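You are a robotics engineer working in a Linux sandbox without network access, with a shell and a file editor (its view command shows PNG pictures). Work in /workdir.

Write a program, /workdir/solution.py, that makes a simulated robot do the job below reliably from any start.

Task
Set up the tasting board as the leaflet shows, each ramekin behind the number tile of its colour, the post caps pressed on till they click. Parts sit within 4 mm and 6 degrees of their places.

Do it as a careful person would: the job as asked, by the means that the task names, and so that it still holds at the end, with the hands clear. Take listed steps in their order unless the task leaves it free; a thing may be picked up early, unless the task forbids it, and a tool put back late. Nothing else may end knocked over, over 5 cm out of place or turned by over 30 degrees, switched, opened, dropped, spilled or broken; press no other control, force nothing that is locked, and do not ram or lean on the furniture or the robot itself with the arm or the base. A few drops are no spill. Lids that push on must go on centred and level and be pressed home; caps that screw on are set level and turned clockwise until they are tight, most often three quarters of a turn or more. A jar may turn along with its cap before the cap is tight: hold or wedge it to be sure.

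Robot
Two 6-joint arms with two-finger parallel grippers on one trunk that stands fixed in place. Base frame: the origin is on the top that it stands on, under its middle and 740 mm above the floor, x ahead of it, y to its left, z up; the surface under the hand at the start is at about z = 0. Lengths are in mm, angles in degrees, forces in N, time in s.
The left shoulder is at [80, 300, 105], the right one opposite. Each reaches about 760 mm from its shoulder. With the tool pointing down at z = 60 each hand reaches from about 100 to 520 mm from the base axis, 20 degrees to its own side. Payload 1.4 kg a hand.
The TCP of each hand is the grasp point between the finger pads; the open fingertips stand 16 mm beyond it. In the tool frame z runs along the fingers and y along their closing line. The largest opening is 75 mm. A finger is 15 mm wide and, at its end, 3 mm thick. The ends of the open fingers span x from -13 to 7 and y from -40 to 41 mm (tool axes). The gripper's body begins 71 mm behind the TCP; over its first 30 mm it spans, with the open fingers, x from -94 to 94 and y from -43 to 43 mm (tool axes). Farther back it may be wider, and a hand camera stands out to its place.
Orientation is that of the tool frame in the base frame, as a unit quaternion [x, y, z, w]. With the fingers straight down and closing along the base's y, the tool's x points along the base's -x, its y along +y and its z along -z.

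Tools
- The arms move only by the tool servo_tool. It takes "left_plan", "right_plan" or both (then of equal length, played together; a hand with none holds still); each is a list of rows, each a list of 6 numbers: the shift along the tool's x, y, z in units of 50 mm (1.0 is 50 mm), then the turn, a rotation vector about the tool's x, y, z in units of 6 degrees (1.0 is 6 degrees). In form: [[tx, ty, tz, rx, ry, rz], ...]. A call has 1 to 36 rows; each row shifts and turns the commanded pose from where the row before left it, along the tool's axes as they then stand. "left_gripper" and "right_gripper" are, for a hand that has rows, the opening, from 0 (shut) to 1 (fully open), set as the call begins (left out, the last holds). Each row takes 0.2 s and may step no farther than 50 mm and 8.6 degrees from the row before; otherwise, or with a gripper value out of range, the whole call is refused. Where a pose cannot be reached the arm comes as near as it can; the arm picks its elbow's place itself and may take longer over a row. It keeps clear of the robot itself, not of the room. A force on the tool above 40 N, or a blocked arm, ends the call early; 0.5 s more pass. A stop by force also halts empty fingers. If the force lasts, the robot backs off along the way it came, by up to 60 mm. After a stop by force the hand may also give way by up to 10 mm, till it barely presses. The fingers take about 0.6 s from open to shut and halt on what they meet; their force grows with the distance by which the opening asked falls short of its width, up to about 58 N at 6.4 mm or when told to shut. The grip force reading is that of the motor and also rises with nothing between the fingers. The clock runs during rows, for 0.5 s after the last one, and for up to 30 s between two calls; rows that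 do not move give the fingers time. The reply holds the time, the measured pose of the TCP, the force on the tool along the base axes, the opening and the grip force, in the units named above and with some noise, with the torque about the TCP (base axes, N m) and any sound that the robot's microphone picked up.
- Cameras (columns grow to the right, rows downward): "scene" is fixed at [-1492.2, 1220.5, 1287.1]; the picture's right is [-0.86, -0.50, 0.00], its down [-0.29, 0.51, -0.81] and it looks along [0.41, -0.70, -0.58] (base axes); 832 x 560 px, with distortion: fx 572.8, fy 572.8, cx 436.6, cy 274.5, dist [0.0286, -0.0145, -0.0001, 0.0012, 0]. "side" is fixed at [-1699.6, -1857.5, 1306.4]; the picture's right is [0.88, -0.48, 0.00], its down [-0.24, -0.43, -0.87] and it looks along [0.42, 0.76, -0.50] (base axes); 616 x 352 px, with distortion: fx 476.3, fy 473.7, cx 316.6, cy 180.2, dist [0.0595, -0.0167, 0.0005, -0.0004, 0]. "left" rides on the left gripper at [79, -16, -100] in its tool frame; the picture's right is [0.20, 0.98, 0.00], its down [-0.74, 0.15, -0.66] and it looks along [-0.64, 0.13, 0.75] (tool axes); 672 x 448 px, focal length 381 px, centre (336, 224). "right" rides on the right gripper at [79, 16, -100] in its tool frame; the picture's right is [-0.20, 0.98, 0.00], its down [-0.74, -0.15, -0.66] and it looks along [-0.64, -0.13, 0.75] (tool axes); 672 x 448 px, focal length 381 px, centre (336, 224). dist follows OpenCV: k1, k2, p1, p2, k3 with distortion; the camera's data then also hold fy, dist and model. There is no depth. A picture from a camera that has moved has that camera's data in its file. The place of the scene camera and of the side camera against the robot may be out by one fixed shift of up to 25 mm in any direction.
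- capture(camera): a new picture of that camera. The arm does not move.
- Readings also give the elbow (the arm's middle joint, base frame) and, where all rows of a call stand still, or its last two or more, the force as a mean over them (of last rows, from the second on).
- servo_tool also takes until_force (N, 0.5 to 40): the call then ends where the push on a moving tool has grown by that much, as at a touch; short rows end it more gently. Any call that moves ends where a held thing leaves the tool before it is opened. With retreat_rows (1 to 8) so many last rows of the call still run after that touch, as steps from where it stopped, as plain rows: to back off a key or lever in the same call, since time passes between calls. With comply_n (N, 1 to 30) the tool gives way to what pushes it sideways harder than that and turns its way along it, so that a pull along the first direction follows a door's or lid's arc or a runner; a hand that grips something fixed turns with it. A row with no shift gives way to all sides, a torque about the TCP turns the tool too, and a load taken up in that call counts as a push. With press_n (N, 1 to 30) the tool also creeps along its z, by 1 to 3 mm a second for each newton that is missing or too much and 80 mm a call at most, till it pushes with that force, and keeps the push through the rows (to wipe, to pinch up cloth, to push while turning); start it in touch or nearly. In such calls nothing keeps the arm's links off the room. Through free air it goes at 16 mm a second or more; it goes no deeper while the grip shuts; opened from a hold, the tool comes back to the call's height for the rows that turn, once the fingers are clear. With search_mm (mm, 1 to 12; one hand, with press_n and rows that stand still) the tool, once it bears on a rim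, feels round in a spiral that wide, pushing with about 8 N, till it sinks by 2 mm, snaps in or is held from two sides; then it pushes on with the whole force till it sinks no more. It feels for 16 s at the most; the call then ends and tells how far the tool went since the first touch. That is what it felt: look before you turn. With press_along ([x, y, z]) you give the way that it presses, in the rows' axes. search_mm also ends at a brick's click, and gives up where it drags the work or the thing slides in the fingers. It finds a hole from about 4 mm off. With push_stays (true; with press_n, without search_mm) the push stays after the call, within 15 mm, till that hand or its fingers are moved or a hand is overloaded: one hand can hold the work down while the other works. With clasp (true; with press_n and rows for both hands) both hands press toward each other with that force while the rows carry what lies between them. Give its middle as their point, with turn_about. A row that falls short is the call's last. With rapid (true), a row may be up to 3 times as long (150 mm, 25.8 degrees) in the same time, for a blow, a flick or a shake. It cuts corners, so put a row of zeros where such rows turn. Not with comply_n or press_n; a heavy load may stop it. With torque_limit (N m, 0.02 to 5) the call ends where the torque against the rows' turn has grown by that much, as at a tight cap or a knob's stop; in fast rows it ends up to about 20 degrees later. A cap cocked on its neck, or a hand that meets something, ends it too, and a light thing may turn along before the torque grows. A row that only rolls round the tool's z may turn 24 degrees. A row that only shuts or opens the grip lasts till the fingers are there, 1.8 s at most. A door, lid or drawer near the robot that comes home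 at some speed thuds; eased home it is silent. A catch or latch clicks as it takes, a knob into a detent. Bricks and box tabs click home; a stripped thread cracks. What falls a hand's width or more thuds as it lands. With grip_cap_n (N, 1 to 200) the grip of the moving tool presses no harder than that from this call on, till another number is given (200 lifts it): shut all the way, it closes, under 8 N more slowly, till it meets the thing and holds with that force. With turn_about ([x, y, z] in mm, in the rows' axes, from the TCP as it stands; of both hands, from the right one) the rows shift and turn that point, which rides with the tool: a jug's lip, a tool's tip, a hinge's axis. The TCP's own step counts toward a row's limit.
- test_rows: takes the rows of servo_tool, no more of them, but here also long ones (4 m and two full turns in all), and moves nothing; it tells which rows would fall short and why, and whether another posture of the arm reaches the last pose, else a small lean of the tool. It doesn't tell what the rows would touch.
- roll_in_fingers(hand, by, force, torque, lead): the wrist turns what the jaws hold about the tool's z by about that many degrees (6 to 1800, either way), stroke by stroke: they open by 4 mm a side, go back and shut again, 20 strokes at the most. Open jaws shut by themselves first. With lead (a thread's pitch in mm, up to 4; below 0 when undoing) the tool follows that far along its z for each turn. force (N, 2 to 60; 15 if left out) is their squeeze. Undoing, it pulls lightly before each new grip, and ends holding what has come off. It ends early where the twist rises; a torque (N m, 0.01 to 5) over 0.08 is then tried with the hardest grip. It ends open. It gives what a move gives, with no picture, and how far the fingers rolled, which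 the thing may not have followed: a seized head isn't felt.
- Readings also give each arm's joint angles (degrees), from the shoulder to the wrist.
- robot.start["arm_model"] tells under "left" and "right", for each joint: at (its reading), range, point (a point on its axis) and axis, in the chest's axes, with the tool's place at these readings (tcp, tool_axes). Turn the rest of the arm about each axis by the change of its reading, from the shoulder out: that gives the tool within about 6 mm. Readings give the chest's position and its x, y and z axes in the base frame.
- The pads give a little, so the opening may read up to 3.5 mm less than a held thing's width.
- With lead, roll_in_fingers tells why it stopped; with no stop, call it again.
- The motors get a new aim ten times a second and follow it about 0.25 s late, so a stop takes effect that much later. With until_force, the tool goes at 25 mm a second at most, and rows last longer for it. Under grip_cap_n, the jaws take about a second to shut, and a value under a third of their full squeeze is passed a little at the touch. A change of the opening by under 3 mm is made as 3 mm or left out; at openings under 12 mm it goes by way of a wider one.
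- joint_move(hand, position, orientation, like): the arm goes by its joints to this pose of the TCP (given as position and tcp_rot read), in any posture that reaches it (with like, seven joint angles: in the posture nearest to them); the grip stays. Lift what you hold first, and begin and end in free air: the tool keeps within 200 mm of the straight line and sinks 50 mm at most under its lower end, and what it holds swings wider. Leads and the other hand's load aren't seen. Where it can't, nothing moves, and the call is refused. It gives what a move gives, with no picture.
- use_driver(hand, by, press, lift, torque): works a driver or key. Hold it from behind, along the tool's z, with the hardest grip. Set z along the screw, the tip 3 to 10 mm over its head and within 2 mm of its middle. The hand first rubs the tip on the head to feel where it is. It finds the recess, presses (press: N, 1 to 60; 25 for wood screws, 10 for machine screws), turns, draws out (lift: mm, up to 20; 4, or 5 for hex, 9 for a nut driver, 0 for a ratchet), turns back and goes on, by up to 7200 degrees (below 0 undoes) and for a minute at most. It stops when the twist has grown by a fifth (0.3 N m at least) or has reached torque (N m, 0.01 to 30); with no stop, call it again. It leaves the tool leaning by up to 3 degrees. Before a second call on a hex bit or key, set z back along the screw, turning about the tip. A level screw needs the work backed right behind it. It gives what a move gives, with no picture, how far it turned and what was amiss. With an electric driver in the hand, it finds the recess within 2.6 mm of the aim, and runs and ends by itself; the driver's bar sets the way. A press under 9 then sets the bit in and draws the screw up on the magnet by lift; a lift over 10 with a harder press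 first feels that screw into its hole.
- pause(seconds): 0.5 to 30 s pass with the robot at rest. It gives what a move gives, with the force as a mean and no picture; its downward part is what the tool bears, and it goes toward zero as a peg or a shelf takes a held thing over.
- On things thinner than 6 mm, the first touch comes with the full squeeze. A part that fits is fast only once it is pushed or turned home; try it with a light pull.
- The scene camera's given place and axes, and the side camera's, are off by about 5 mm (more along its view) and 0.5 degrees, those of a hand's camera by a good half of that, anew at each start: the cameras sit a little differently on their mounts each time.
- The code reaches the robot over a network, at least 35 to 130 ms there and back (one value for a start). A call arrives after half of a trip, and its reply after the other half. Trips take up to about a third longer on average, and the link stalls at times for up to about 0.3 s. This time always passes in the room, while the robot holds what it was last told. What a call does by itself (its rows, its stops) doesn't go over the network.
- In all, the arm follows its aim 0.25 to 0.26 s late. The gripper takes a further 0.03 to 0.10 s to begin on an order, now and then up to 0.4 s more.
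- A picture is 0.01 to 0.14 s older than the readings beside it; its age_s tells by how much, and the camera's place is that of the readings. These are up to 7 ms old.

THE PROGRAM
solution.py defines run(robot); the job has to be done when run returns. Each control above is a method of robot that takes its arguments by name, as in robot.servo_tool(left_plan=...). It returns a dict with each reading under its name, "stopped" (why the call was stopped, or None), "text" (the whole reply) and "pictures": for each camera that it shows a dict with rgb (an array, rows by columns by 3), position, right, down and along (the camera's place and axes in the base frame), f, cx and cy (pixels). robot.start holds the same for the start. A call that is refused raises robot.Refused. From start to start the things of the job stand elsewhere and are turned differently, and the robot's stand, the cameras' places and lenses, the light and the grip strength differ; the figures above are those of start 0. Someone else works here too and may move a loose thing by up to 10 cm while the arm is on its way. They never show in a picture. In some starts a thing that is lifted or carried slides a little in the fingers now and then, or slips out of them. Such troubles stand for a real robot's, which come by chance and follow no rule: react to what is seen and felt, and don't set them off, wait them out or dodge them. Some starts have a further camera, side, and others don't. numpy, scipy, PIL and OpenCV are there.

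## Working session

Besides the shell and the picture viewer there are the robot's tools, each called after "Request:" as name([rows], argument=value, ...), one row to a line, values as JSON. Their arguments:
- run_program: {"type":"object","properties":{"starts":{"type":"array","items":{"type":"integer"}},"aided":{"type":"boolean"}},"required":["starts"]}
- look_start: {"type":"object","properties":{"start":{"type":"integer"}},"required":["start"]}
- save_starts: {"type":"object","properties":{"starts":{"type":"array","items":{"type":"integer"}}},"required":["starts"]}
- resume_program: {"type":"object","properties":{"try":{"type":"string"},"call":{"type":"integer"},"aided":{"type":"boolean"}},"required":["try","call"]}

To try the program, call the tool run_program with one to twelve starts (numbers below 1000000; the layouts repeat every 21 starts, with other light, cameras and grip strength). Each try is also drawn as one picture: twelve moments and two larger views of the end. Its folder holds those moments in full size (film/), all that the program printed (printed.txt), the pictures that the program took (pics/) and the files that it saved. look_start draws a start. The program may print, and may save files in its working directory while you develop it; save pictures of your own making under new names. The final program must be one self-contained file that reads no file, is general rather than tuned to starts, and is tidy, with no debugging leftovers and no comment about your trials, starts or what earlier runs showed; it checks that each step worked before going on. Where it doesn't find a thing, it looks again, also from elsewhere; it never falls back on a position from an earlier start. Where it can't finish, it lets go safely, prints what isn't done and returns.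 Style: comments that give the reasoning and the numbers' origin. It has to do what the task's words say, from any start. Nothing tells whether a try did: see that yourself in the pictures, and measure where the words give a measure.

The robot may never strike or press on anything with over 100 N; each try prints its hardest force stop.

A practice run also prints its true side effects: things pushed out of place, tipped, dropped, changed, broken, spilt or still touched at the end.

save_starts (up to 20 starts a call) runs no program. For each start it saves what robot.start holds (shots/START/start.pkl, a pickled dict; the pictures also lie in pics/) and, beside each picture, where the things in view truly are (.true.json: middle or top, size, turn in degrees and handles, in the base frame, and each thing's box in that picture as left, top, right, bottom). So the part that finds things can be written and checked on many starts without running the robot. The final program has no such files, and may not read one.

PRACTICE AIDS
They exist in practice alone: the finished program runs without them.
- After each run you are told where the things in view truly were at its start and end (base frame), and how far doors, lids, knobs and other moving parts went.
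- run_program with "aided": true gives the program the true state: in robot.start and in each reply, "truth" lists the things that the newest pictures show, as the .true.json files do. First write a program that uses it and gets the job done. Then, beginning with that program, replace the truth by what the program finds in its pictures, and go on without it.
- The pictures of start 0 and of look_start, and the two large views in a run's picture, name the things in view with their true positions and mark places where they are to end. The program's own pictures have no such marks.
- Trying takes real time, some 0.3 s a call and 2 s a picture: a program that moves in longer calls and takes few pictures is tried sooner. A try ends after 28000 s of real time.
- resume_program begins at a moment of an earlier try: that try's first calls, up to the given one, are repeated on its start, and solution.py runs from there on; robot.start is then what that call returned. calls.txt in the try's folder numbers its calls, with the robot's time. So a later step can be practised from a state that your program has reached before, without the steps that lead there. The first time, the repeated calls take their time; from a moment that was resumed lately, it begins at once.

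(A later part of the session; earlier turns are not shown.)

```bash
cd /workdir; cat src/g_scout.py
```

```text
from f_plan import *
from scipy.optimize import linear_sum_assignment


# ---------------------------------------------------------------- moving about and looking

class Trouble(Exception):
    """A step did not go as planned."""


class Scout:
    """Moves the arms through free air and keeps the world's picture up to date."""

    # Where things are looked for: as far as the arms reach over the table.
    REGION = np.array([[80, -550], [750, 580]])
    # The share of its outline that a thing must show to count as found; small round ones fit more easily.
    SURE = {"board": 0.6, "leaflet": 0.5, "ramekin": 0.6, "cap": 0.85, "rail": 0.81, "tile stand": 0.76, "spoon": 0.55}

    def __init__(self, robot):
        self.robot = robot
        self.world = World({name: Arm(robot, name, self.hear) for name in HANDS}, robot.start)
        self.hands = list(self.world.hands.values())
        self.views, self.clicked = [], False

    def hear(self, reply):
        """Takes in a reply's sounds and both arms' readings."""
        self.clicked |= any(sound in reply["text"].partition("heard:")[2] for sound in ("click", "snap"))
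        for hand in self.hands:
            hand.arm.read(reply)
            hand.width = hand.arm.width
            self.world.moved(hand, hand.arm.q)

    def play(self, hand, action, *args, **more):
        """Runs one of the arm's actions."""
        hand.arm.stopped = None
        try:
            getattr(hand.arm, action)(*args, **more)
        except self.robot.Refused as refusal:
            hand.arm.stopped = str(refusal)
        if hand.arm.stopped and hand.arm.stopped != "out of reach":
            raise Trouble(f"the {hand.name} arm stopped: {hand.arm.stopped}")

    def move(self, hand, path, **more):
        """Takes the true joint angles through path."""
        if not (hand.room(np.array(path)) > 0).all():
            raise Trouble(f"the {hand.name} arm can't reach")
        self.play(hand, "follow", hand.readings(path), **more)

    def slide(self, hand, tool, **more):
        """Takes the tool to that pose along a straight line."""
        start = self.world.where(hand)
        step = offset(start, tool)
        count = int(np.linalg.norm(step[:3]) / 15) + 1
        self.move(hand, [hand.ik(start @ twist(step * (k + 1) / count)) for k in range(count)], **more)

    def travel(self, hand, goal, height=0, also=(), opening=None):
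        """Goes round whatever is in the way, and sets the fingers to the opening. The other arm
        makes room if it has to, also for the further postures in also."""
        world, other = self.world, self.world.other(hand)
        wanted = np.array([goal, *also])
        if not (hand.room(wanted) > 0).all():
            raise Trouble(f"the {hand.name} arm can't reach")
        with_other, without = (Space(world, hand, other=k, fence=False).clearance(wanted, opening) for k in (True, False))
        crowded = with_other < without.clip(None, 10)
        path = None if crowded.any() else Space(world, hand).route(goal, height)
        if path is None and not world.load(other):
            alone = Space(world, hand, other=False).route(goal, height)
            if alone is not None:
                self.make_room(other, np.vstack([np.linspace(a, b, 4) for a, b in zip([hand.true(), *alone], alone)] + [wanted]))
                path = Space(world, hand).route(goal, height)
        if path is None:
            raise Trouble(f"the {hand.name} arm finds no way")
        self.move(hand, np.repeat(path, 2, 0)[:-1])  # a short rest at each corner, so that it isn't cut
        if opening and abs(hand.width - opening) > 2:
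            self.play(hand, "grip", opening)

    def make_room(self, hand, postures=()):
        """Draws an arm back over its own foot, clear of the other arm in all those postures."""
        world = self.world
        space, side = Space(world, hand, postures=postures), np.sign(hand.chain.base[1])
        Q = np.array([hand.ik(pose(hand.chain.base + turn(2, side * a * DEG) @ [r, 0, z], pointing(side * a * DEG, 18 * DEG)))
                      for a in (0, -20, 15, -40, 30, 50, 65) for r in (240, 195) for z in (190, 160)])
        spare = np.where(hand.room(Q) > 4, space.clearance(Q).clip(None, 13), -99)
        for k in np.argsort(-spare, kind="stable")[:4]:
            path = Space(world, hand).route(Q[k], 150) if spare[k] > -4 else None
            if path is not None:
                return self.move(hand, np.repeat(path, 2, 0)[:-1])
        raise Trouble(f"the {hand.name} arm can't make room")

    def snap(self, hand):
        return self.world.register(View(self.robot.capture(camera=hand.name)["pictures"][hand.name], hand.name))

    def look(self, hand):
        """Takes a picture and fits all that it shows, large things first, as they tell where the
        camera is. Returns each thing's match."""
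        world, view = self.world, self.snap(hand)
        for old in self.views[:-2]:
            old.cache.clear()
        self.views = self.views[-19:] + [view]
        back = inv(world.where(view.eye))
        near = []
        for thing, shape, T in world.placed(world.all("leaflet")):
            centre = apply(back @ T, shape.centre)
            if -shape.radius < centre[2] < 420 + shape.radius and np.hypot(*centre[:2]) < centre[2] + 1.5 * shape.radius:
                size = world.expect(view, thing).sought
                if size > 8:
                    near.append((size * (0.1 if thing.line()[-1].parent else TRUST.get(thing.kind, 1)), thing))
        near = [thing for _, thing in sorted(near, key=lambda item: -item[0])]
        for thing in near:  # nothing is known for good, least of all what has play in its seat
            world.reset(thing, PLAY[thing.kind]) if thing.seat else world.loosen(thing, 1e-4 * self.slack(thing))
        before, tries = world.save(), []
        for shaken in (False, True):  # if things aren't where they should be, it may be the camera that isn't
            if shaken:
                world.restore(before)
                world.shake(view)
            matches = {thing: self.track(view, thing) for thing in near}
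            odd = sum(m.sought > 30 and (m.strayed or not m.good) for m in matches.values())
            tries.append((sum(m.found for m in matches.values()) - 15 * odd - 20 * shaken, matches, world.save()))
            if not odd:
                break
        _, matches, after = max(tries, key=lambda item: item[0])
        world.restore(after)
        for thing, match in matches.items():
            if match.sought > 20:
                thing.misses = 0 if match.good else thing.misses + (match.share < 0.45)
        return matches

    def slack(self, thing):
        """How far a thing may have gone unnoticed: slid in the fingers, shaken in its seat or nudged."""
        if isinstance(thing.parent, Hand):
            return carried(np.diag(np.square([3, 0.2, 3, 0.01, 0.1, 0.01])), thing.T)
        spin = thing.kind not in ("ramekin", "cap") or thing.T[2, 2] < 0.9
        return carried(doubt(0.8, 2, 3 * spin, 0.8) if thing.parent else doubt(4, 0.05, 2 * spin, 0.05), pose(R=thing.T[:3, :3]))

    def track(self, view, thing):
        """Fits a thing where it is expected, or else near there."""
        world = self.world
        match, strayed = world.expect(view, thing).run(world.rng), False
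        if match.sought > 12 and (match.share < 0.7 or match.surprise > 12):
            wide = world.expect(view, thing, self.slack(thing)).run(world.rng)
            better = wide.found > match.found + 0.12 * wide.sought + 3 or match.surprise > 20
            if better and wide.share > 0.62 and wide.surprise < 20 and wide.found > 25:
                world.loosen(thing, self.slack(thing))
                match, strayed = wide, True
        match.strayed = strayed
        match.good = match.share > 0.5 and match.found > 10 and match.surprise < 25
        if match.good:
            world.accept(thing, match)
        return match

    def peer(self, target, worth, near, far, hands, floor=0, postures=()):
        """Looks at the target from the posture that is worth most. worth(camera, visible) rates a
        camera pose, where visible(points) tells which of them it would show."""
        world, choices = self.world, []
        for hand in hands:
            space = Space(world, hand, postures=postures)
            Q = space.vantages(target, near, far, floor)[:80]
            solids, own = Solids(world.placed() + world.body(world.other(hand))), space.fingers()
            for q, camera in zip(Q, hand.fk(Q) @ hand.camera.T):
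                def visible(points):
                    X = apply(inv(camera), points)
                    seen = self.views[-1].inside(self.views[-1].project(X), 20) & (X[:, 2] > 60)
                    seen[seen] = ~(own.hide(np.zeros(3), X[seen], 4) | solids.hide(camera[:3, 3], points[seen], -0.7))
                    return seen
                way = np.linalg.norm((q - hand.true()) * Space.LEVER)
                choices.append((worth(camera, visible) * (1 - way / 8000), hand, q))
        for value, hand, q in sorted(choices, key=lambda choice: -choice[0])[:3]:
            path = Space(world, hand).route(q, 150) if value > 0 else None
            if path is not None:
                self.move(hand, np.repeat(path, 2, 0)[:-1])
                return self.look(hand)
        return None

    def idle(self):
        return [hand for hand in self.hands if not self.world.load(hand)]

    def unseen(self, points, views):
        """Which of the points none of the views shows from near enough."""
        solids, left = Solids(self.world.placed()), np.ones(len(points), bool)
        for view in views:
            camera = self.world.where(view.eye)
            X = apply(inv(camera), points)
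            left &= ~(view.inside(view.project(X), 25) & (X[:, 2] > 60) & (X[:, 2] < 420)
                      & ~Solids(view.hands).hide(np.zeros(3), X, 6) & ~solids.hide(camera[:3, 3], points, 0))
        return left

    def locate(self, thing, views, region, yaws, rests, sure):
        """Searches the views for a thing, along with what it holds, in each of the ways it may rest."""
        world, own = self.world, thing.shape
        thing.lost = True
        held = [Piece(apply(world.between(thing, t)[0], p.corners), p.smooth) for t in world.things if thing in t.line()[1:]
                for p in (STEM if t.kind == "spoon" else t.shape).pieces]
        thing.shape = Shape(own.pieces + held, own.rims) if held else own
        before, round_ = world.save(), thing.kind in ("ramekin", "cap") and len(rests) == 1
        places = world.sweep(thing.shape, views, *region, [0, 0] if round_ else yaws, rests)
        spread = doubt(4, 0.05, 2 * (not round_), 0.1) if len(rests) == 1 else doubt(3, 5, 5)
        found, sought = world.choose(thing, places, spread, views) if places else (0, 0)
        thing.shape, guess = own, thing.T
        thing.lost = found < max(25, sure * sought)
        if thing.lost:
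            world.restore(before)
        else:
            world.turf.append(apply(thing.T, own.corners))
        return guess, found / max(sought, 25)

    def find(self, thing, views, region, yaws, rests=(np.eye(4),), looks=8):
        """Locates a thing, and looks from elsewhere for as long as it isn't sure of it."""
        grid = np.stack(np.meshgrid(*[np.arange(a, b, 25) for a, b in region.T], [8, 28]), -1).reshape(-1, 3)
        grid = grid[Solids(self.world.placed([thing])).gap(grid).min(0) > 0]
        views, thing.lost = list(views), True
        for attempt in range(looks + 1):
            sure = self.SURE.get(thing.kind, 0.68) - 0.014 * attempt  # the more is seen, the likelier the best fit is it
            guess, share = self.locate(thing, views[-4 * (len(rests) > 1):], region, yaws, rests, sure) if views else (None, 0)
            if not thing.lost:
                return views
            points = grid[self.unseen(grid, views)]
            if share > 0.5 and (attempt % 2 == 0 or not len(points)):
                points = apply(guess, thing.shape.skin[1][:, :3]) + [0, 0, 2]
            elif not len(points):
                points = np.vstack([grid, [*region.mean(0), 55]])
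            about = self.world.rng.choice(points) if views else points.mean(0)
            if attempt < looks:
                self.show(points, points[np.linalg.norm(points - about, axis=1) < 130].mean(0), views)
        raise Trouble(f"the {thing.kind} can't be found")

    def fresh(self, camera, target, views):
        """How new the camera's direction onto the target is, from 0 to 1."""
        ways = [unit(self.world.where(view.eye)[:3, 3] - target) for view in views]
        return min([1] + [np.linalg.norm(unit(camera[:3, 3] - target) - way) for way in ways])

    def show(self, points, target, views):
        """Adds a view of the target that shows many of the points from near by."""
        def worth(camera, visible):
            nearness = 1 / np.linalg.norm(points - camera[:3, 3], axis=1).clip(250, None) ** 2
            return min(0.4, 0.05 + self.fresh(camera, target, views)) * (visible(points) @ nearness)

        # What hasn't been found yet may stand anywhere, so the hand stays above the tallest thing.
        if self.peer(target, worth, 200, 400, self.idle(), 160) is not None:
            views.append(self.views[-1])

    def inspect(self, thing, looks=2, enough=0.6):
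        """Looks at a thing from near by, and from other sides till that share of its outline has
        been seen. Returns the largest share and the views."""
        world, best, views = self.world, 0, []
        points = apply(world.where(thing), thing.shape.surface)
        points = points[world.rng.permutation(len(points))[:40]]
        middle = points.mean(0)

        def worth(camera, visible):
            return self.fresh(camera, middle, views) * visible(points).mean() / max(200, np.linalg.norm(camera[:3, 3] - middle))

        for _ in range(looks):
            matches = self.peer(middle, worth, 150, 330, self.idle()) if best < enough else None
            if matches is not None:
                views.append(self.views[-1])
                best = max([best] + [m.found / max(m.sought, 20) for t, m in matches.items() if t is thing])
        return best, views

    def gauge(self, spoon):
        """Measures how a spoon is turned about its stem. That shows to a degree from above or from
        half the side, and hardly at all from the front. A surprise calls for a second look."""
        world, views = self.world, []

        def worth(camera, visible):
            ray = apply(inv(bowl), camera[:3, 3])
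            side, top, front = np.abs(unit(ray))
            clear = visible(apply(bowl, 1.2 * OVAL[::4])).mean() ** 3 * self.fresh(camera, bowl[:3, 3], views)
            return clear * (side * min(1, 3 * front) + 0.5 * top ** 2) / max(190, np.linalg.norm(ray))

        for _ in range(3):
            before, bowl = spoon.T, world.where(spoon) @ BOWL
            world.loosen(spoon, doubt(0, 0.3, 4))
            if self.peer(bowl[:3, 3], worth, 140, 330, self.idle()) is not None:
                views.append(self.views[-1])
                spins = [spoon.T @ flat(0, 0, 0, a * DEG) for a in range(0, 360, 20)]
                found, sought = world.choose(spoon, spins, carried(doubt(0.3, 0.7, 7, 0.3), pose(R=before[:3, :3].T)), views)
                if found > max(20, 0.6 * sought) and abs(offset(before, spoon.T)[5]) < 10 * DEG:
                    break
        spoon.gauged = True

    def survey(self):
        """Looks the table over from high up and finds all the things of the job."""
        world, views = self.world, []
        for hand in self.hands:
            world.see_fingers(world.register(View(self.robot.start["pictures"][hand.name], hand.name)))
        for hand in self.hands:  # straight up above all that is on the table; that high, the tool has to tip
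            T = world.where(hand)
            out = turn(2, np.arctan2(*(T[:3, 3] - hand.chain.base)[1::-1]))
            self.slide(hand, pose([*T[:2, 3], 165], out @ turn(1, -8 * DEG) @ out.T @ T[:3, :3]))
            self.move(hand, [hand.ik(pose(hand.chain.base + [240, 0, 195], pointing(0, 15 * DEG)))])
            self.play(hand, "grip", 3)
        for hand in self.hands:
            side = np.sign(hand.chain.base[1])
            for x, y, z, yaw, pitch in SURVEY:
                self.move(hand, [hand.chain.ik(pose([x, side * y, z], pointing(side * yaw * DEG, pitch * DEG))) + hand.error(hand.now)])
                views.append(self.snap(hand))
            world.see_fingers(views[-3])
        self.views = views[:]
        self.take_stock(views)

    def take_stock(self, views):
        world = self.world
        # The board ties the two arms together. Until it has, each arm's views are searched apart.
        facing = np.radians([-135, -45])  # its slots are towards the robot
        self.board = world.add(Thing("board", np.eye(4)), doubt(25, 0.05, 4, 0.1))
        self.board.lost = True
        places = [T for name in HANDS for T in world.sweep(self.board.shape, [v for v in views if v.hand == name],
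                                                           (200, -300), (650, 300), facing, count=2)]
        found, sought = world.choose(self.board, places, doubt(25, 0.05, 4, 0.1), views)
        self.board.lost = False
        if found < 0.55 * sought:
            views = self.find(self.board, [], self.REGION, facing)
        world.turf.append(apply(self.board.T, self.board.shape.corners))
        world.confirm(self.board, views, len(views))
        behind = apply(self.board.T, [0, 100, 0])[:2] + [[-60, -110], [60, 110]]
        leaflet = world.add(Thing("leaflet", self.board.T @ pose([0, 72, 0])), doubt(10, 0.05, 3, 0.1))
        views = self.find(leaflet, views, behind, heading(self.board.T) + np.radians([-15, 15]))
        for kind in ("rail", "tile stand", "post stand", "spoon stand") + ("ramekin",) * 4 + ("cap",) * 2:
            thing = world.add(Thing(kind, np.eye(4)), doubt(4, 0.05, 2, 0.1))
            for seat in SEATS.get(kind.removesuffix(" stand"), []) * kind.endswith(" stand"):
                world.add(Thing(kind.split()[0], seat, thing), doubt(0.4, 3 if kind == "spoon stand" else 0.7, 1.5, 0.2))
            views = self.find(thing, views, self.REGION, [-np.pi, 0])
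        for spoon in world.all("spoon"):
            world.choose(spoon, [spoon.T @ flat(0, 0, 0, a * DEG) for a in range(0, 360, 45)], doubt(0.4, 3, 15, 0.2), views)
        for kind in ("ramekin", "tile"):
            self.tell_colours(world.all(kind), views)
        self.white = np.median(np.vstack([self.tints(t, views, TOPS["ramekin"]) for t in world.all("ramekin")]), 0)

    def pixels(self, thing, views, points):
        """The logarithms of red, green and blue wherever the views show those points of a thing."""
        world, pixels = self.world, np.zeros((0, 3))
        for view in views:
            back = inv(world.where(view.eye))
            T = back @ world.where(thing)
            X = apply(T, points[~thing.shape.solid.hide(inv(T)[:3, 3], points, -0.5)])
            X = X[view.inside(view.project(X)) & (X[:, 2] > 30)]
            others = Solids([(owner, shape, back @ U) for owner, shape, U in world.placed([thing])] + view.hands)
            u, v = view.project(X[~others.hide(np.zeros(3), X, 2)]).round().astype(int).T
            pixels = np.vstack([pixels, np.log(view.rgb[v, u] + 8.0)])
        return pixels

    def tints(self, thing, views, points=None):
        """How much greener and bluer than red (log ratios) those points are, by default its sides."""
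        if points is None:
            points = thing.shape.pieces[-1].skin(3)
            points = points[(points[:, 2] > 12) & (points[:, 2] < 30)]
        pixels = self.pixels(thing, views, points)
        return pixels[:, 1:] - pixels[:, :1]

    def topness(self, part, views, points):
        """How much those points of a part look like its top, from about -1 to 1. On a tile, the digit
        makes them differ from each other. In a ramekin they are far paler than its glaze."""
        pixels = self.pixels(part, views, points)
        if len(pixels) < 8:
            return None
        if part.kind == "tile":
            return 5 * pixels.std(0).max()
        glaze = GLAZES[part.colour]
        return 1 - 3 * np.median((self.tints(part, views, points) - self.white) @ glaze) / (glaze @ glaze)

    def tell_ends(self, part):
        """A fallen tile or ramekin has much the same outline either way up, so its colours have to
        tell. They must be seen squarely, as the glaze mirrors the table at a slant."""
        world, tile, views = self.world, part.kind == "tile", []
        flip = pose([0, 0, 2 * part.shape.centre[2]], turn(1, np.pi))
        T, ends = world.where(part), [TOPS[part.kind], apply(flip, TOPS[part.kind])]
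        middle = apply(T, part.shape.centre)

        def square(camera):
            return abs(unit(camera[:3, 3] - middle) @ T[:3, 2 - tile])

        def worth(camera, visible):
            shown = [visible(apply(T, end)).mean() for end in ends]
            clear = (min(shown) if tile else max(shown)) * self.fresh(camera, middle, views)
            return clear * min(0.8, square(camera)) ** 2 / max(200, np.linalg.norm(camera[:3, 3] - middle))

        for enough in (0.5, 0.35, 0):
            if self.peer(middle, worth, 140, 330, self.idle()) is not None:
                views.append(self.views[-1])
            top, foot = (self.topness(part, [v for v in views if square(world.where(v.eye)) > enough], end) for end in ends)
            lead = 0 if tile and None in (top, foot) else (top or 0) - (foot or 0)
            if abs(lead) > enough:
                break
        if lead < 0:
            part.seat = None
            world.attach(part, None)
            world.choose(part, [part.T @ flip], doubt(1, 2, 2), views)

    def tell_colours(self, things, views):
        """Gives each of four things the column of its colour. Taking off the mean of the four
        takes off the camera's colour cast."""
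        for thing in things:
            if len(self.tints(thing, views)) < 30:
                views = views + self.inspect(thing)[1]
        tints = np.array([np.median(self.tints(thing, views), 0) for thing in things])
        unlike = (((tints - tints.mean(0))[:, None] - (TINTS - TINTS.mean(0))) ** 2).sum(2)
        for k, column in zip(*linear_sum_assignment(unlike)):
            things[k].colour = int(column)


# How far a part may have wobbled in its seat on the board since it was last seen.
PLAY = {"ramekin": doubt(0.3, 0.1, 0, 0.05), "post": doubt(0.1, 0.5, 0.5, 0.05), "rail": doubt(0.7, 0.05, 0.2, 0.05),
        "cap": doubt(0.7, 0.3, 0, 0.05), "spoon": doubt(0.2, 0.7, 1, 0.05), "tile": doubt(0.2, 1, 0.3, 0.05)}
# The left tool's place, bearing and pitch for a first look at the table; the right one mirrors them.
SURVEY = ((300, 200, 200, -35, 22), (300, 120, 190, -5, 15), (230, 130, 170, -75, 5),
          (205, 260, 170, -15, 10), (250, 380, 180, 30, 12), (290, 310, 200, 0, 22))
# Points on a ramekin's opening, and on the upper half of the digit that a tile has on both faces.
TOPS = {"ramekin": np.vstack([ring(r, 16) for r in (9, 17)]) + [0, 0, 34.2],
        "tile": np.array([[x, y, z] for x in range(-4, 5, 2) for y in (-2.8, 2.8) for z in range(25, 32, 2)])}
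# The leaflet has red with tile 1 on the left, then yellow with 2, green with 3 and blue with 4.
TINTS = np.array([[-1.1, -1.2], [-0.3, -1.3], [0.2, -0.3], [0.1, 0.6]])
# The same colours against white where they are seen squarely.
GLAZES = np.array([[-1.4, -1.5], [-0.2, -1.5], [0.6, 0.05], [0.3, 0.9]])
```

```bash
cd /workdir; cat dev/t65.py; cat dev/t37.py; cat dev/harness.py; ls runs | tail -30; ls runs/026_start42/ck
```

```text
from t37 import *
import glob,re
rows=[]
for c in sys.argv[1:]:
    s,n=c.split('/');r='023_start'+s if len(s)<4 else s
    m=[m for m in(re.match(r' *(\d+) +TRUE (\w+) \[(.*?)\] yaw (\S+) tilt (\S+) est \[(.*?)\]',l) for l in open('/workdir/runs/%s/log.txt'%r)) if m and m[1]==n][0]
    J=loadck(r+'/ck/%03ds.pkl'%int(n));est=np.array(m[6].split(),float)
    p=min(J.world.all(m[2]),key=lambda t:np.linalg.norm(apply(inv(J.board.T)@J.world.where(t),t.shape.centre)-est));ims=[]
    for v in J.views[-2:]:
        T=inv(J.world.where(v.eye))@J.world.where(p);X=apply(T,p.shape.centre);u=v.project(X[None])[0];k=200/(2.4*p.shape.radius*381/X[2])
        M=np.array([[-k,0,100+k*u[0]],[0,-k,100+k*u[1]]]);im=cv2.warpAffine(np.ascontiguousarray(v.rgb[:,:,::-1]),M,(200,200),flags=cv2.INTER_CUBIC)
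        cv2.putText(im,c+' t'+m[5],(2,12),0,.45,(0,255,0));ims.append(im)
    rows.append(np.vstack(ims))
cv2.imwrite('/workdir/view/a.png',np.hstack(rows))
import sys,pickle
sys.path[:0]=['/workdir/dev','/workdir/src']
import harness
from harness import *
def loadck(p):
    J=pickle.load(open('/workdir/runs/'+p,'rb'));J.__class__=Job
    for t in J.world.things: t.shape=SHAPES.get(t.kind,t.shape);t.gauged=getattr(t,'gauged',False);t.fallen=False
    J.troubles=[]
    return J
if __name__=='__main__':
    J=loadck(sys.argv[1]);W=J.world;kind=sys.argv[2]
    parts=W.all(kind)
    print('board',J.board.T[:3,3],heading(J.board.T)/DEG)
    for p in [J.home(t) for t in parts]+J.places()[kind]:
        T=J.pose(p);print(T[:3,3],heading(T)/DEG)
        for h in J.hands:
            c=stances(Space(W,h,parts,other=False,fence=False),parts[0],T,p.rise,GRIPS[kind])[0]
            print('  ',h.name[0],' '.join('%4.1f'%x if np.isfinite(x) else '   -' for x in c))
    for h in J.hands: print(h.error(h.now)/DEG)
import sys,os,time,pickle,json,traceback
sys.path[:0]=['/workdir/dev',os.environ.get('SRC','/workdir/src')]
import h_job
from h_job import *
np.set_printoptions(precision=2,suppress=True,linewidth=200)
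F=None;DEPTH=[0];R=None
def log(*a):
    F.write('%3d %s'%(R.n,'  '*DEPTH[0])+' '.join(str(x) for x in a)+'\n');F.flush()
class Proxy:
    def __init__(s,robot): s.r=robot;s.start=robot.start;s.Refused=robot.Refused;s.n=0;s.last=robot.start;s.wait=0;s.pics=0;s.rec('start',{},robot.start)
    def rec(s,n,k,r):
        if isinstance(r,dict): r={**r,'pictures':{h:{**p,'rgb':cv2.imencode('.png',np.asarray(p['rgb']))[1]} for h,p in (r.get('pictures') or {}).items() if h in HANDS}}
        if CFG.get('rec',1):
            with open('rec.pkl','ab') as f: pickle.dump((n,k,r),f)
    def __getattr__(s,n):
        def call(**k):
            t=time.time()
            try: r=getattr(s.r,n)(**k)
            except s.Refused as e: s.rec(n,k,str(e));raise
            s.rec(n,k,r);s.wait+=time.time()-t;s.n+=1;s.last={**s.last,**r};s.pics+=n=='capture'
            if s.last['t']>CFG.get('tmax',2600): raise RuntimeError('dev cutoff')
            if n!='capture':
                ex=[l for l in r['text'].split('\n') if l and not (l.startswith(('t:','left_','right_','chest','stops so far')) or 'joints allow' in l)]
                if ex or r['stopped']: log('TEXT',r['stopped'],ex)
            return r
        return call
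def name(a):
    if isinstance(a,Hand): return a.name
    if isinstance(a,Thing): return a.kind+('' if a.colour is None else str(a.colour))
    if isinstance(a,Place): return 'at%s'%a.T[:3,3].round()
    if isinstance(a,Grip): return 'grip(w%d%s p%d)'%(a.width,'L'*a.low,np.arccos(np.clip(-a.tool[2,2],-1,1))/DEG)
    if isinstance(a,(int,float,str)): return str(round(a,2) if isinstance(a,float) else a)
    return ''
def e6(e): return '[%.2f %.2f %.2f | %.2f %.2f %.2f]'%(*e[:3],*(e[3:]/DEG))
def overlay(J,view,res,path):
    k=2;im=cv2.resize((np.clip(view.rgb/255.,0,1)**.75*255).astype(np.uint8)[:,:,::-1],None,fx=k,fy=k,interpolation=cv2.INTER_CUBIC)
    for t,m in res.items():
        if hasattr(m,'marks'):
            for u,h in zip((m.marks[0]+.5)*k-.5,m.marks[1]):
                cv2.circle(im,tuple(int(a) for a in np.round(u*8)),8,((0,255,0) if m.good else (255,255,0)) if h else (0,0,255),-1,cv2.LINE_AA,3)
    cv2.imwrite(path,im[::-1,::-1],[cv2.IMWRITE_JPEG_QUALITY,85])
TN={'board':'tasting board','rail':'spoon rail','ramekin':'tasting ramekin','cap':'post cap','tile':'number tile','post':'rail post','spoon':'tasting spoon'}
def truths():
    t=R.last.get('truth') or []
    return t.get('things',[]) if isinstance(t,dict) else t
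class Dev(Job):
    focus=None
    def play(s,hand,action,*a,**k):
        q0=hand.arm.q.copy();aim0=hand.arm.aim.copy();l0=hand.arm.learnt.copy();sent=[];send=hand.arm.send
        def spy(aims,**m): sent.append(np.array(aims));return send(aims,**m)
        hand.arm.send=spy
        try: super().play(hand,action,*a,**k)
        finally:
            A=hand.arm;x='';del A.send
            with open('moves.pkl','ab') as f: pickle.dump(dict(n=R.n,hand=hand.name,action=action,a=a,k=k,q0=q0,aim0=aim0,learnt=l0,sent=sent,q=A.q,stopped=A.stopped,load=getattr(s.world.load(hand),'kind',None),reply={u:v for u,v in R.last.items() if u.startswith(hand.name) or u=='t'}),f)
            if action=='follow': x='n%d dq%s err%s'%(len(a[0]),(a[0][-1]-q0)/DEG,(A.q-a[0][-1])/DEG)
            if action=='grip': x='%s -> %.1f'%(a,A.width)
            if action=='push': x='%s dq%s'%(a[1],(A.q-q0)/DEG)
            if CFG.get('moves',1): log(hand.name[0],action,x,'F',np.round(R.last.get(hand.name+'_ft_force',[0])).astype(int),s.state())
    def state(s):
        if not s.focus: return ''
        part,place=s.focus
        return 'E'+e6(s.error(part,place))
    def look(s,hand):
        res=super().look(hand);view=s.views[-1]
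        sg=''
        if s.focus: sg='sig%s'%np.sqrt(s.blur(*s.focus)[0].diagonal())
        log('LOOK',hand.name[0],' '.join('%s:%d/%d%s%s'%(name(t).replace(' stand','S'),m.found,m.sought,'' if m.good else '!','~'*m.strayed+('(s%d)'%m.surprise if m.surprise>15 else '')) for t,m in res.items() if m.sought>8),s.state(),sg)
        if CFG.get('ov',1): overlay(s,view,res,'ov/%03d.jpg'%R.n)
        T=truths()
        if T and s.focus:
            part=s.focus[0];B=[t for t in T if t['name']==TN['board']];c=apply(s.world.where(part),part.shape.centre)
            P=sorted([t for t in T if t['name']==TN[part.kind]],key=lambda t:np.linalg.norm(t['centre']-c))
            if B: s.B=B[0]
            if P and hasattr(s,'B'):
                TB=flat(*s.B['centre'][:2],0,s.B['yaw']*DEG)
                log('  truth in board',apply(inv(TB),P[0]['centre']),'yaw',P[0]['yaw']-s.B['yaw'],'est',apply(inv(s.board.T),c))
        return res
    @contextmanager
    def guarded(s):
        with Job.guarded(s):
            try: yield
            except (Trouble,ValueError) as v:
                log('MISHAP',v)
                if not isinstance(v,Trouble): log(''.join(traceback.format_exception(v)))
                raise
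    def dump(s,tag=''):
        for v in s.views: v.cache.clear()
        s.robot=None
        for h in s.hands: h.arm.robot=None
        pickle.dump(s,open('ck/%03d%s.pkl'%(R.n,tag),'wb'));s.link()
    def true_of(s,part):
        c=apply(s.world.where(part),part.shape.centre)
        P=sorted([t for t in truths() if t['name']==TN[part.kind]],key=lambda t:np.linalg.norm(t['centre']-c))
        for t in truths():
            if t['name']==TN['board']: s.B=t
        if P and hasattr(s,'B'):
            TB=flat(*s.B['centre'][:2],0,s.B['yaw']*DEG);T=inv(s.board.T)@s.world.where(part)
            log('  TRUE',part.kind,apply(inv(TB),P[0]['centre']),'yaw %.1f'%(P[0]['yaw']-s.B['yaw']),'tilt',P[0].get('tilt'),'est',apply(inv(s.board.T),c),'%.1f'%(heading(T)/DEG),'axis',T[:3,2])
    def gauge(s,spoon):
        super().gauge(spoon);s.true_of(spoon)
    def topness(s,*a):
        r=super().topness(*a);log('topness',r);return r
    def seek(s,part,views):
        try: super().seek(part,views)
        finally: s.dump('s');s.true_of(part);log('  at',apply(s.world.where(part),part.shape.centre),'axis',s.world.where(part)[:3,2])
    def travel(s,hand,goal,*a,**k):
        part=s.world.load(hand)
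        if part and s.tried['drop',part.kind]<CFG.get('drops',{}).get(part.kind,0) and RNG.random()<(.5 if TURNS[part.kind]!=9 and len(s.steps[part.kind])>2 else .8):
            s.dropping=hand
        try: return super().travel(hand,goal,*a,**k)
        finally: s.dropping=None
    def move(s,hand,path,**k):
        if getattr(s,'dropping',None) is hand:
            s.dropping=None;part=s.world.load(hand);s.tried['drop',part.kind]+=1
            Q=np.vstack([hand.true(),path]);d=np.append(0,np.linalg.norm(np.diff(Q,axis=0)*Space.LEVER,axis=1).cumsum());x=RNG.uniform(.05,1)*d[-1]
            super().move(hand,np.vstack([Q[1:][d[1:]<x],[np.interp(x,d,c) for c in Q.T]]),**k)
            s.play(hand,'grip',hand.width+5);raise Trouble('DEVDROP')
        return super().move(hand,path,**k)
    def step(s,kind):
        ok=super().step(kind)
        while not ok and CFG.get('drops') and kind in('ramekin','cap','spoon','tile'):
            bad=[t for t in s.world.things if t.kind in SLANTS and not t.parent and(t.lost or t.T[2,2]<.97)]
            if not bad: break
            log('GIVEUP',name(bad[0]));bad[0].kind='junk';bad[0].misses=0
            if bad[0].lost: bad[0].lost=False;bad[0].shape=None
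            ok=super().step(kind)
        return ok
    def regain(s,thing):
        if thing.kind=='junk': thing.misses=0
        else: super().regain(thing)
    def put(s,hand,part,place):
        s.focus=(part,place)
        try: return super().put(hand,part,place)
        finally: s.focus=None
    def plan(s,kind):
        if CFG.get('ck',1): s.dump()
        log('==== PLAN',kind,'t=%.0f real=%.0f wait=%.0f pics=%d'%(R.last['t'],time.time()-T0,R.wait,R.pics))
        return super().plan(kind)
    def link(s):
        s.robot=R
        for h in s.hands: h.arm.robot=R
def wrap(n):
    f=getattr(Dev,n)
    def g(s,*a,**k):
        log(n,*[x for x in map(name,a) if x]);DEPTH[0]+=1
        try: r=f(s,*a,**k)
        except Trouble as e:
            if not hasattr(e,'told'): e.told=1;log('TROUBLE',e)
            raise
        finally: DEPTH[0]-=1
        if n in('peck','locate','inspect','review'): log(n,'->',(round(r[1],2),r[0][:3,3]) if n=='locate' else round(r[0],2) if n=='inspect' else r)
        return r
    setattr(Dev,n,g)
for n in('take','put','peck','watch','let_go','travel','make_room','regain','find','locate','press','seek','unload','set_down','inspect','review','finish','gauge','lower','lodged','tell_ends'):
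    if hasattr(Dev,n): wrap(n)
def main(robot,**cfg):
    global F,R,CFG,T0,RNG,JOB
    RNG=np.random.default_rng(int(abs(robot.start['left_position'][0])*10)+cfg.get('seed',0))
    CFG=cfg;T0=time.time();R=Proxy(robot);F=open('log.txt','w')
    for d in('ov','ck','src'): os.makedirs(d,exist_ok=True)
    for p in os.listdir('/workdir/src'):
        if p.endswith('.py'): open('src/'+p,'w').write(open('/workdir/src/'+p).read())
    try:
        if cfg.get('resume'):
            J=pickle.load(open(cfg['resume'],'rb'));J.link();R.n=int(os.path.basename(cfg['resume'])[:-4])
            for t in J.world.things: t.shape=SHAPES.get(t.kind)
        else: J=JOB=Dev(R)
        if cfg.get('script'): cfg['script'](J)
        else:
            with J.guarded(): J.work()
            J.finish()
            for t in J.world.things:
                if t.seat: log('FINAL',name(t),e6(J.error(t,t.seat)))
    except Exception: log(traceback.format_exc());print(traceback.format_exc()[-100:])
    log('END t=%.0f real=%.0f wait=%.0f pics=%d'%(R.last['t'],time.time()-T0,R.wait,R.pics))
020_start8
020_start9
021_start13
022_start13
023_start21
023_start31
023_start33
023_start34
023_start35
023_start36
023_start37
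023_start38
023_start39
023_start40
023_start41
024_start13
025_start44
025_start49
026_start42
026_start43
026_start45
026_start46
026_start47
026_start48
026_start50
026_start51
026_start53
026_start56
026_start59
026_start62
030.pkl
055.pkl
066.pkl
066s.pkl
095.pkl
125.pkl
150.pkl
187.pkl
206.pkl
238.pkl
267.pkl
287.pkl
287s.pkl
308.pkl
308s.pkl
335.pkl
343.pkl
364s.pkl
370.pkl
382s.pkl
384.pkl
416.pkl
451.pkl
488.pkl
506s.pkl
512.pkl
524s.pkl
530.pkl
557.pkl
604.pkl
625.pkl
625s.pkl
653.pkl
682.pkl
710.pkl
730.pkl
730s.pkl
767.pkl
```

```bash
cd /workdir; cat src/e_world.py
```

```text
from d_sight import *
from b_arm import Arm
from copy import copy


# ---------------------------------------------------------------- knowing where everything is

# The leaflet's print and a ramekin's lip have lines close together, which are easily mixed up.
TRUST = {"leaflet": 0.02, "ramekin": 0.3}


def doubt(shift, tilt, spin, lift=None):
    """Covariance of a pose from standard deviations: sideways and upward in mm, turns in degrees."""
    return np.diag(np.square([shift, shift, shift if lift is None else lift, tilt * DEG, tilt * DEG, spin * DEG]))


def carried(spread, T):
    """A covariance as it is seen from the pose T."""
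    return adjoint(inv(T)) @ spread @ adjoint(inv(T)).T


class Thing:
    """Something with a pose T relative to its parent (None for the table), refined by the filter."""

    def __init__(self, kind, T, parent=None):
        self.kind, self.T, self.parent, self.shape = kind, T, parent, SHAPES.get(kind)
        self.slots, self.colour, self.lost, self.fallen, self.gauged = None, None, False, False, False
        self.seat, self.misses = None, 0  # its final place once it is there; looks in a row that missed it

    def line(self):
        """The thing itself and all that it rests on or hangs from."""
        return [self] + (self.parent.line() if isinstance(self.parent, Thing) else [])


class Hand:
    """The true pose of a tool: its joint readings plus errors that the filter learns. Each joint
    has an offset, a sag per N m of load, some backlash, and a remainder that changes as it moves;
    and the arm's foot, its parent, may sit a little shifted and tilted."""

    kind = "hand"
    SIGMAS = np.array([[0.6, 1.2, 1.5, 3.0, 1.6, 2.2], [0.08] * 6, [0.1] * 6, [0.08] * 6]) * DEG

    def __init__(self, world, arm):
        self.world, self.arm, self.name, self.chain = world, arm, arm.hand, arm.chain
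        self.q, self.play, self.width = arm.q.copy(), np.zeros(6), arm.width
        self.now = self.factors(self.q)
        self.slots = world.grow(np.diag(self.SIGMAS.ravel() ** 2))
        world.errors[self.slots[12:18]] = -0.1 * DEG  # a link lags behind its motor
        foot = adjoint(pose(self.chain.base))
        self.parent = world.add(Thing("foot", np.eye(4)), foot @ doubt(12, 0.9, 0.1, 7) @ foot.T)

    def factors(self, q):
        load = self.chain.weight(q) - [0, 5, 5, 0, 0, 0]  # the usual load is part of the offset
        return np.array([np.ones(6), load, self.play, np.ones(6)])

    def error(self, factors):
        return (self.world.errors[self.slots].reshape(4, 6) * factors).sum(0)

    def true(self):
        return self.q + self.error(self.now)

    def readings(self, path):
        """What the joints will read as they truly go through path."""
        out, at, play = [], self.true(), self.play
        for q in path:
            factors = self.factors(q - self.error(self.now))
            play = factors[2] = np.where(np.abs(q - at) > 0.02 * DEG, np.sign(q - at), play)
            out.append(np.where(np.abs(q - at) > 1e-6, q - self.error(factors), out[-1] if out else self.q))
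            at = q
        return out

    def room(self, q):
        return self.chain.room(q - self.error(self.now))

    def fk(self, q):
        return self.parent.T @ self.chain.fk(q)

    def ik(self, T):
        return self.chain.ik(inv(self.parent.T) @ T)


class Eye:
    """A camera where it was for one picture: its hand as it then stood, and its mount."""

    kind = "eye"
    T = property(lambda self: self.camera.T)

    def __init__(self, hand, remainder):
        self.camera, self.slots, self.parent = hand.camera, hand.camera.slots, copy(hand)
        self.parent.slots = np.append(hand.slots[:18], remainder)


class World:
    """One Kalman filter over both arms' errors, both cameras' mounts and the poses of all things."""

    def __init__(self, arms, start):
        self.P, self.errors, self.things, self.hands = np.zeros((0, 0)), np.zeros(0), [], {}
        self.rng = np.random.default_rng(1)
        self.turf = []  # the corners of things where they were found
        self.remainders = [self.grow(np.zeros((6, 6))) for _ in range(24)]  # of the latest views
        for name, arm in arms.items():
            hand = self.hands[name] = Hand(self, arm)
            mount = inv(arm.chain.fk(arm.q)) @ View(start["pictures"][name], name).told
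            hand.camera = self.add(Thing("camera", mount, hand), doubt(2.0, 0.25, 0.25, 3.2))
            # Whatever the errors are, the fingertips lie within some millimetres of their reading.
            self.measure(None, hand, arm.chain.fk(arm.q), np.diag([4.0 ** -2] * 3 + [0] * 3))

    def grow(self, spread):
        n, k = len(self.P), len(spread)
        self.P = np.block([[self.P, np.zeros((n, k))], [np.zeros((k, n)), spread]])
        self.errors = np.append(self.errors, np.zeros(k))
        return np.arange(n, n + k)

    def add(self, thing, spread):
        thing.slots = self.grow(spread)
        self.things.append(thing)
        return thing

    def reset(self, thing, spread):
        self.P[thing.slots], self.P[:, thing.slots] = 0, 0
        self.loosen(thing, spread)

    def loosen(self, thing, spread):
        self.P[np.ix_(thing.slots, thing.slots)] += spread

    def save(self):
        return self.P.copy(), self.errors.copy(), [(t, t.T) for t in self.things]

    def restore(self, saved):
        self.P, self.errors = saved[0].copy(), saved[1].copy()
        for thing, T in saved[2]:
            thing.T = T

    def all(self, kind):
        return [t for t in self.things if t.kind == kind]

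    def where(self, thing):
        if thing is None:
            return np.eye(4)
        return thing.fk(thing.true()) if thing.kind == "hand" else self.where(thing.parent) @ thing.T

    def sensitivity(self, thing):
        """How the thing moves about the base's origin with each of the filter's unknowns."""
        if thing is None:
            return np.zeros((6, len(self.P)))
        S = self.sensitivity(thing.parent)
        if thing.kind == "hand":
            screws = adjoint(thing.parent.T) @ thing.chain.screws(thing.true())
            S[:, thing.slots] = np.tile(screws, 4) * thing.now.ravel()
        else:
            S[:, thing.slots] = adjoint(self.where(thing))
        return S

    def between(self, frame, thing):
        """The thing's pose in that frame, and how it moves, in its own axes, with the unknowns."""
        T = self.where(thing)
        return inv(self.where(frame)) @ T, adjoint(inv(T)) @ (self.sensitivity(thing) - self.sensitivity(frame))

    def attach(self, thing, parent):
        """From now on the thing moves with that parent; where it is, and how surely, stays."""
        thing.T, H = self.between(parent, thing)
        thing.parent = parent
        self.P[thing.slots] = H @ self.P
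        self.P[:, thing.slots] = self.P @ H.T

    def measure(self, frame, thing, T, information, pull=np.zeros(6)):
        """Takes in that the thing was found at T in that frame."""
        total = np.zeros(len(self.P))
        for _ in range(3):
            expected, H = self.between(frame, thing)
            gain = self.P @ H.T @ np.linalg.inv(information @ H @ self.P @ H.T + np.eye(6))
            change = gain @ (information @ (offset(expected, T) + H @ total) + pull) - total
            self.errors += change
            for other in self.things:
                other.T = other.T @ twist(change[other.slots])
            total += change
            if np.abs(change).max() < 0.3:
                break
        self.P -= gain @ information @ (H @ self.P)
        self.P = (self.P + self.P.T) / 2

    def moved(self, hand, q):
        """New joint readings: backlash follows the motion, and the remainder is partly forgotten."""
        step = q - hand.q
        hand.play = (hand.play + step / (0.15 * DEG)).clip(-1, 1)
        keep = np.exp(-np.abs(step) / (8 * DEG) - np.abs(step).max() / (30 * DEG) - 0.02)
        slots = hand.slots[18:]
        self.errors[slots] *= keep
        self.P[slots] *= keep[:, None]
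        self.P[:, slots] *= keep
        self.P[slots, slots] += (1 - keep ** 2) * Hand.SIGMAS[3] ** 2
        hand.q, hand.now = q.copy(), hand.factors(q)

    def placed(self, without=()):
        return [(t, t.shape, self.where(t)) for t in self.things
                if t.shape and t not in without and not any(u.lost for u in t.line())]

    def load(self, hand):
        return next((t for t in self.things if t.shape and t.parent is hand), None)

    def other(self, hand):
        return next(h for h in self.hands.values() if h is not hand)

    def body(self, hand, q=None, width=None):
        """The shapes of a hand and its arm, at true joint angles q; the upper arm comes last."""
        q = hand.true() if q is None else q
        T, half = hand.fk(q), (hand.width if width is None else width) / 2
        return ([(hand, shapes[side], T @ pose(np.multiply.outer(half, [0, side, 0]))) for shapes in (FINGERS, SLIDES) for side in (-1, 1)]
                + [(hand, PALM, T), (hand.camera, CAMERA, T @ hand.camera.T)]
                + [(hand.parent, shape, hand.parent.T @ U) for shape, U in zip(LINKS, hand.chain.links(q))][::-1])

    def register(self, view):
        """Gives a new view a place of its own in the filter, so that it can be used later on."""
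        hand = self.hands[view.hand]
        own, now = self.remainders.pop(0), hand.slots[18:]
        self.remainders.append(own)
        self.errors[own], self.P[own] = self.errors[now], self.P[now]
        self.P[:, own] = self.P[:, now]
        view.eye = Eye(hand, own)
        back = inv(self.where(view.eye))
        view.hands = [(owner, shape, back @ T) for h in self.hands.values() for owner, shape, T in self.body(h)
                      if owner not in (hand.camera, hand.parent)]
        return view

    def shake(self, view):
        """Allows that the arm was bent by half a degree more at each joint when it took the view."""
        slots = np.append(view.eye.parent.slots[18:], self.hands[view.hand].slots[18:])
        self.P[np.ix_(slots, slots)] += np.tile(np.eye(6), (2, 2)) * (0.5 * DEG) ** 2

    def see_fingers(self, view):
        """The fingers show where the camera really sits on its hand."""
        hand = self.hands[view.hand]
        both = Shape([Piece(p.corners + [0, side * hand.width / 2, 0]) for side in (-1, 1) for p in FINGERS[side].pieces])
        T, H = self.between(hand.camera, hand)
        others = Solids([item for item in view.hands if item[1] in SLIDES.values()])
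        match = Match(view, both, T, H @ self.P @ H.T + doubt(0.3, 0.1, 0.1), others).run(self.rng)
        if match.share > 0.5:
            self.measure(hand.camera, hand, match.T, match.information / 2, match.pull / 2)
        return match

    def expect(self, view, thing, spread=0):
        """Readies a search for the thing in the view, where and as widely as the filter expects it."""
        T, H = self.between(view.eye, thing)
        back = inv(self.where(view.eye))
        others = Solids([(owner, shape, back @ U) for owner, shape, U in self.placed([thing])] + view.hands)
        return Match(view, thing.shape, T, H @ self.P @ H.T + spread, others)

    def accept(self, thing, match):
        trust = TRUST.get(thing.kind, 1)
        self.measure(match.view.eye, thing, match.T, trust * match.information, trust * match.pull)

    def confirm(self, thing, views, most=5):
        """Fits the thing in the views that show most of it. Returns the marks found and sought."""
        counts = [self.expect(view, thing).count for view in views]
        found = sought = 0
        for k in np.argsort(counts)[::-1][:most]:
            match = self.expect(views[k], thing).run(self.rng)
            if match.count >= 20:
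                found, sought = found + match.found, sought + match.sought
                if match.share > 0.5 and match.surprise < 25:
                    self.accept(thing, match)
        return found, sought

    def sweep(self, shape, views, low, high, yaws, rests=(np.eye(4),), count=4):
        """The likeliest poses of a shape anywhere between the corners low and high, turned anyhow
        within yaws: a coarse grid first, then ever finer tries round the best. If it has several
        ways to rest, it may also lie at any slant and height between them."""
        step, backs = 8, [inv(self.where(view.eye)) for view in views]
        taken, fallen, arm = Solids(self.placed()), len(rests) > 1, shape.radius
        spin = np.arange(*yaws, min(0.4, 1.4 * step / arm)) if yaws[1] > yaws[0] else np.array(yaws[:1])
        blocks = np.stack(np.meshgrid(*[np.arange(a + 28, b + 32, 8 * step) for a, b in zip(low, high)], [0]), -1)
        T = (pose(blocks.reshape(-1, 1, 1, 3), turn(2, spin[:, None])) @ rests).reshape(-1, 4, 4)
        shifts = np.stack(np.meshgrid(*[np.arange(-3.5, 4) * step] * 2, [0]), -1).reshape(-1, 3)
        freedom = np.array([1, 1, fallen, fallen / arm, fallen / arm, (len(spin) > 1) / arm])
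        for reach, keep, apart in [(12, 96, 12), (7, 56, 7)] + [(5, 40, 7)] * fallen + [(4, count, 1.2 * min(25, arm))]:
            score, worth = 0, 1
            for view, back in zip(views, backs):
                more = view.evidence(shape, back @ T, shifts @ back[:3, :3].T, reach)
                score, worth = score + more[0], worth + more[1]
            best = np.argsort(-(score / np.sqrt(worth)[:, None]).ravel())[:20000]
            T = shifted(T[best // len(shifts)], shifts[best % len(shifts)])
            middles = T[:, :3] @ np.append(shape.centre, 1)
            spots = np.hstack([middles, 0.7 * arm * T[:, :3, :3].reshape(-1, 9)])
            peaks, free = [], (taken.gap(middles) > 0).all(0)
            while free.any() and len(peaks) < keep * (1 + fallen):
                peaks.append(free.argmax())
                free &= np.linalg.norm(spots - spots[peaks[-1]], axis=1) > apart
            found, about = T[peaks], pose(middles[peaks, None])
            jitter = twist(self.rng.standard_normal((40 + 60 * fallen, 6)) * freedom * reach / 3)
            T, shifts = (about @ jitter @ inv(about) @ found[:, None]).reshape(-1, 4, 4), np.zeros((1, 3))
        return list(found)

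    def choose(self, thing, places, spread, views):
        """Tries the thing at each of the places, give or take spread (in level axes), and leaves it
        at the one that the views bear out best. Returns the marks found and sought there."""
        before, results = self.save(), []
        for T in places:
            self.restore(before)
            thing.T = T
            self.reset(thing, carried(spread, pose(R=T[:3, :3])))
            found, sought = self.confirm(thing, views)
            results.append((found - 0.42 * sought, found, sought, self.save()))
        best = max(results, key=lambda result: result[0])
        self.restore(best[3])
        return best[1:3]
```

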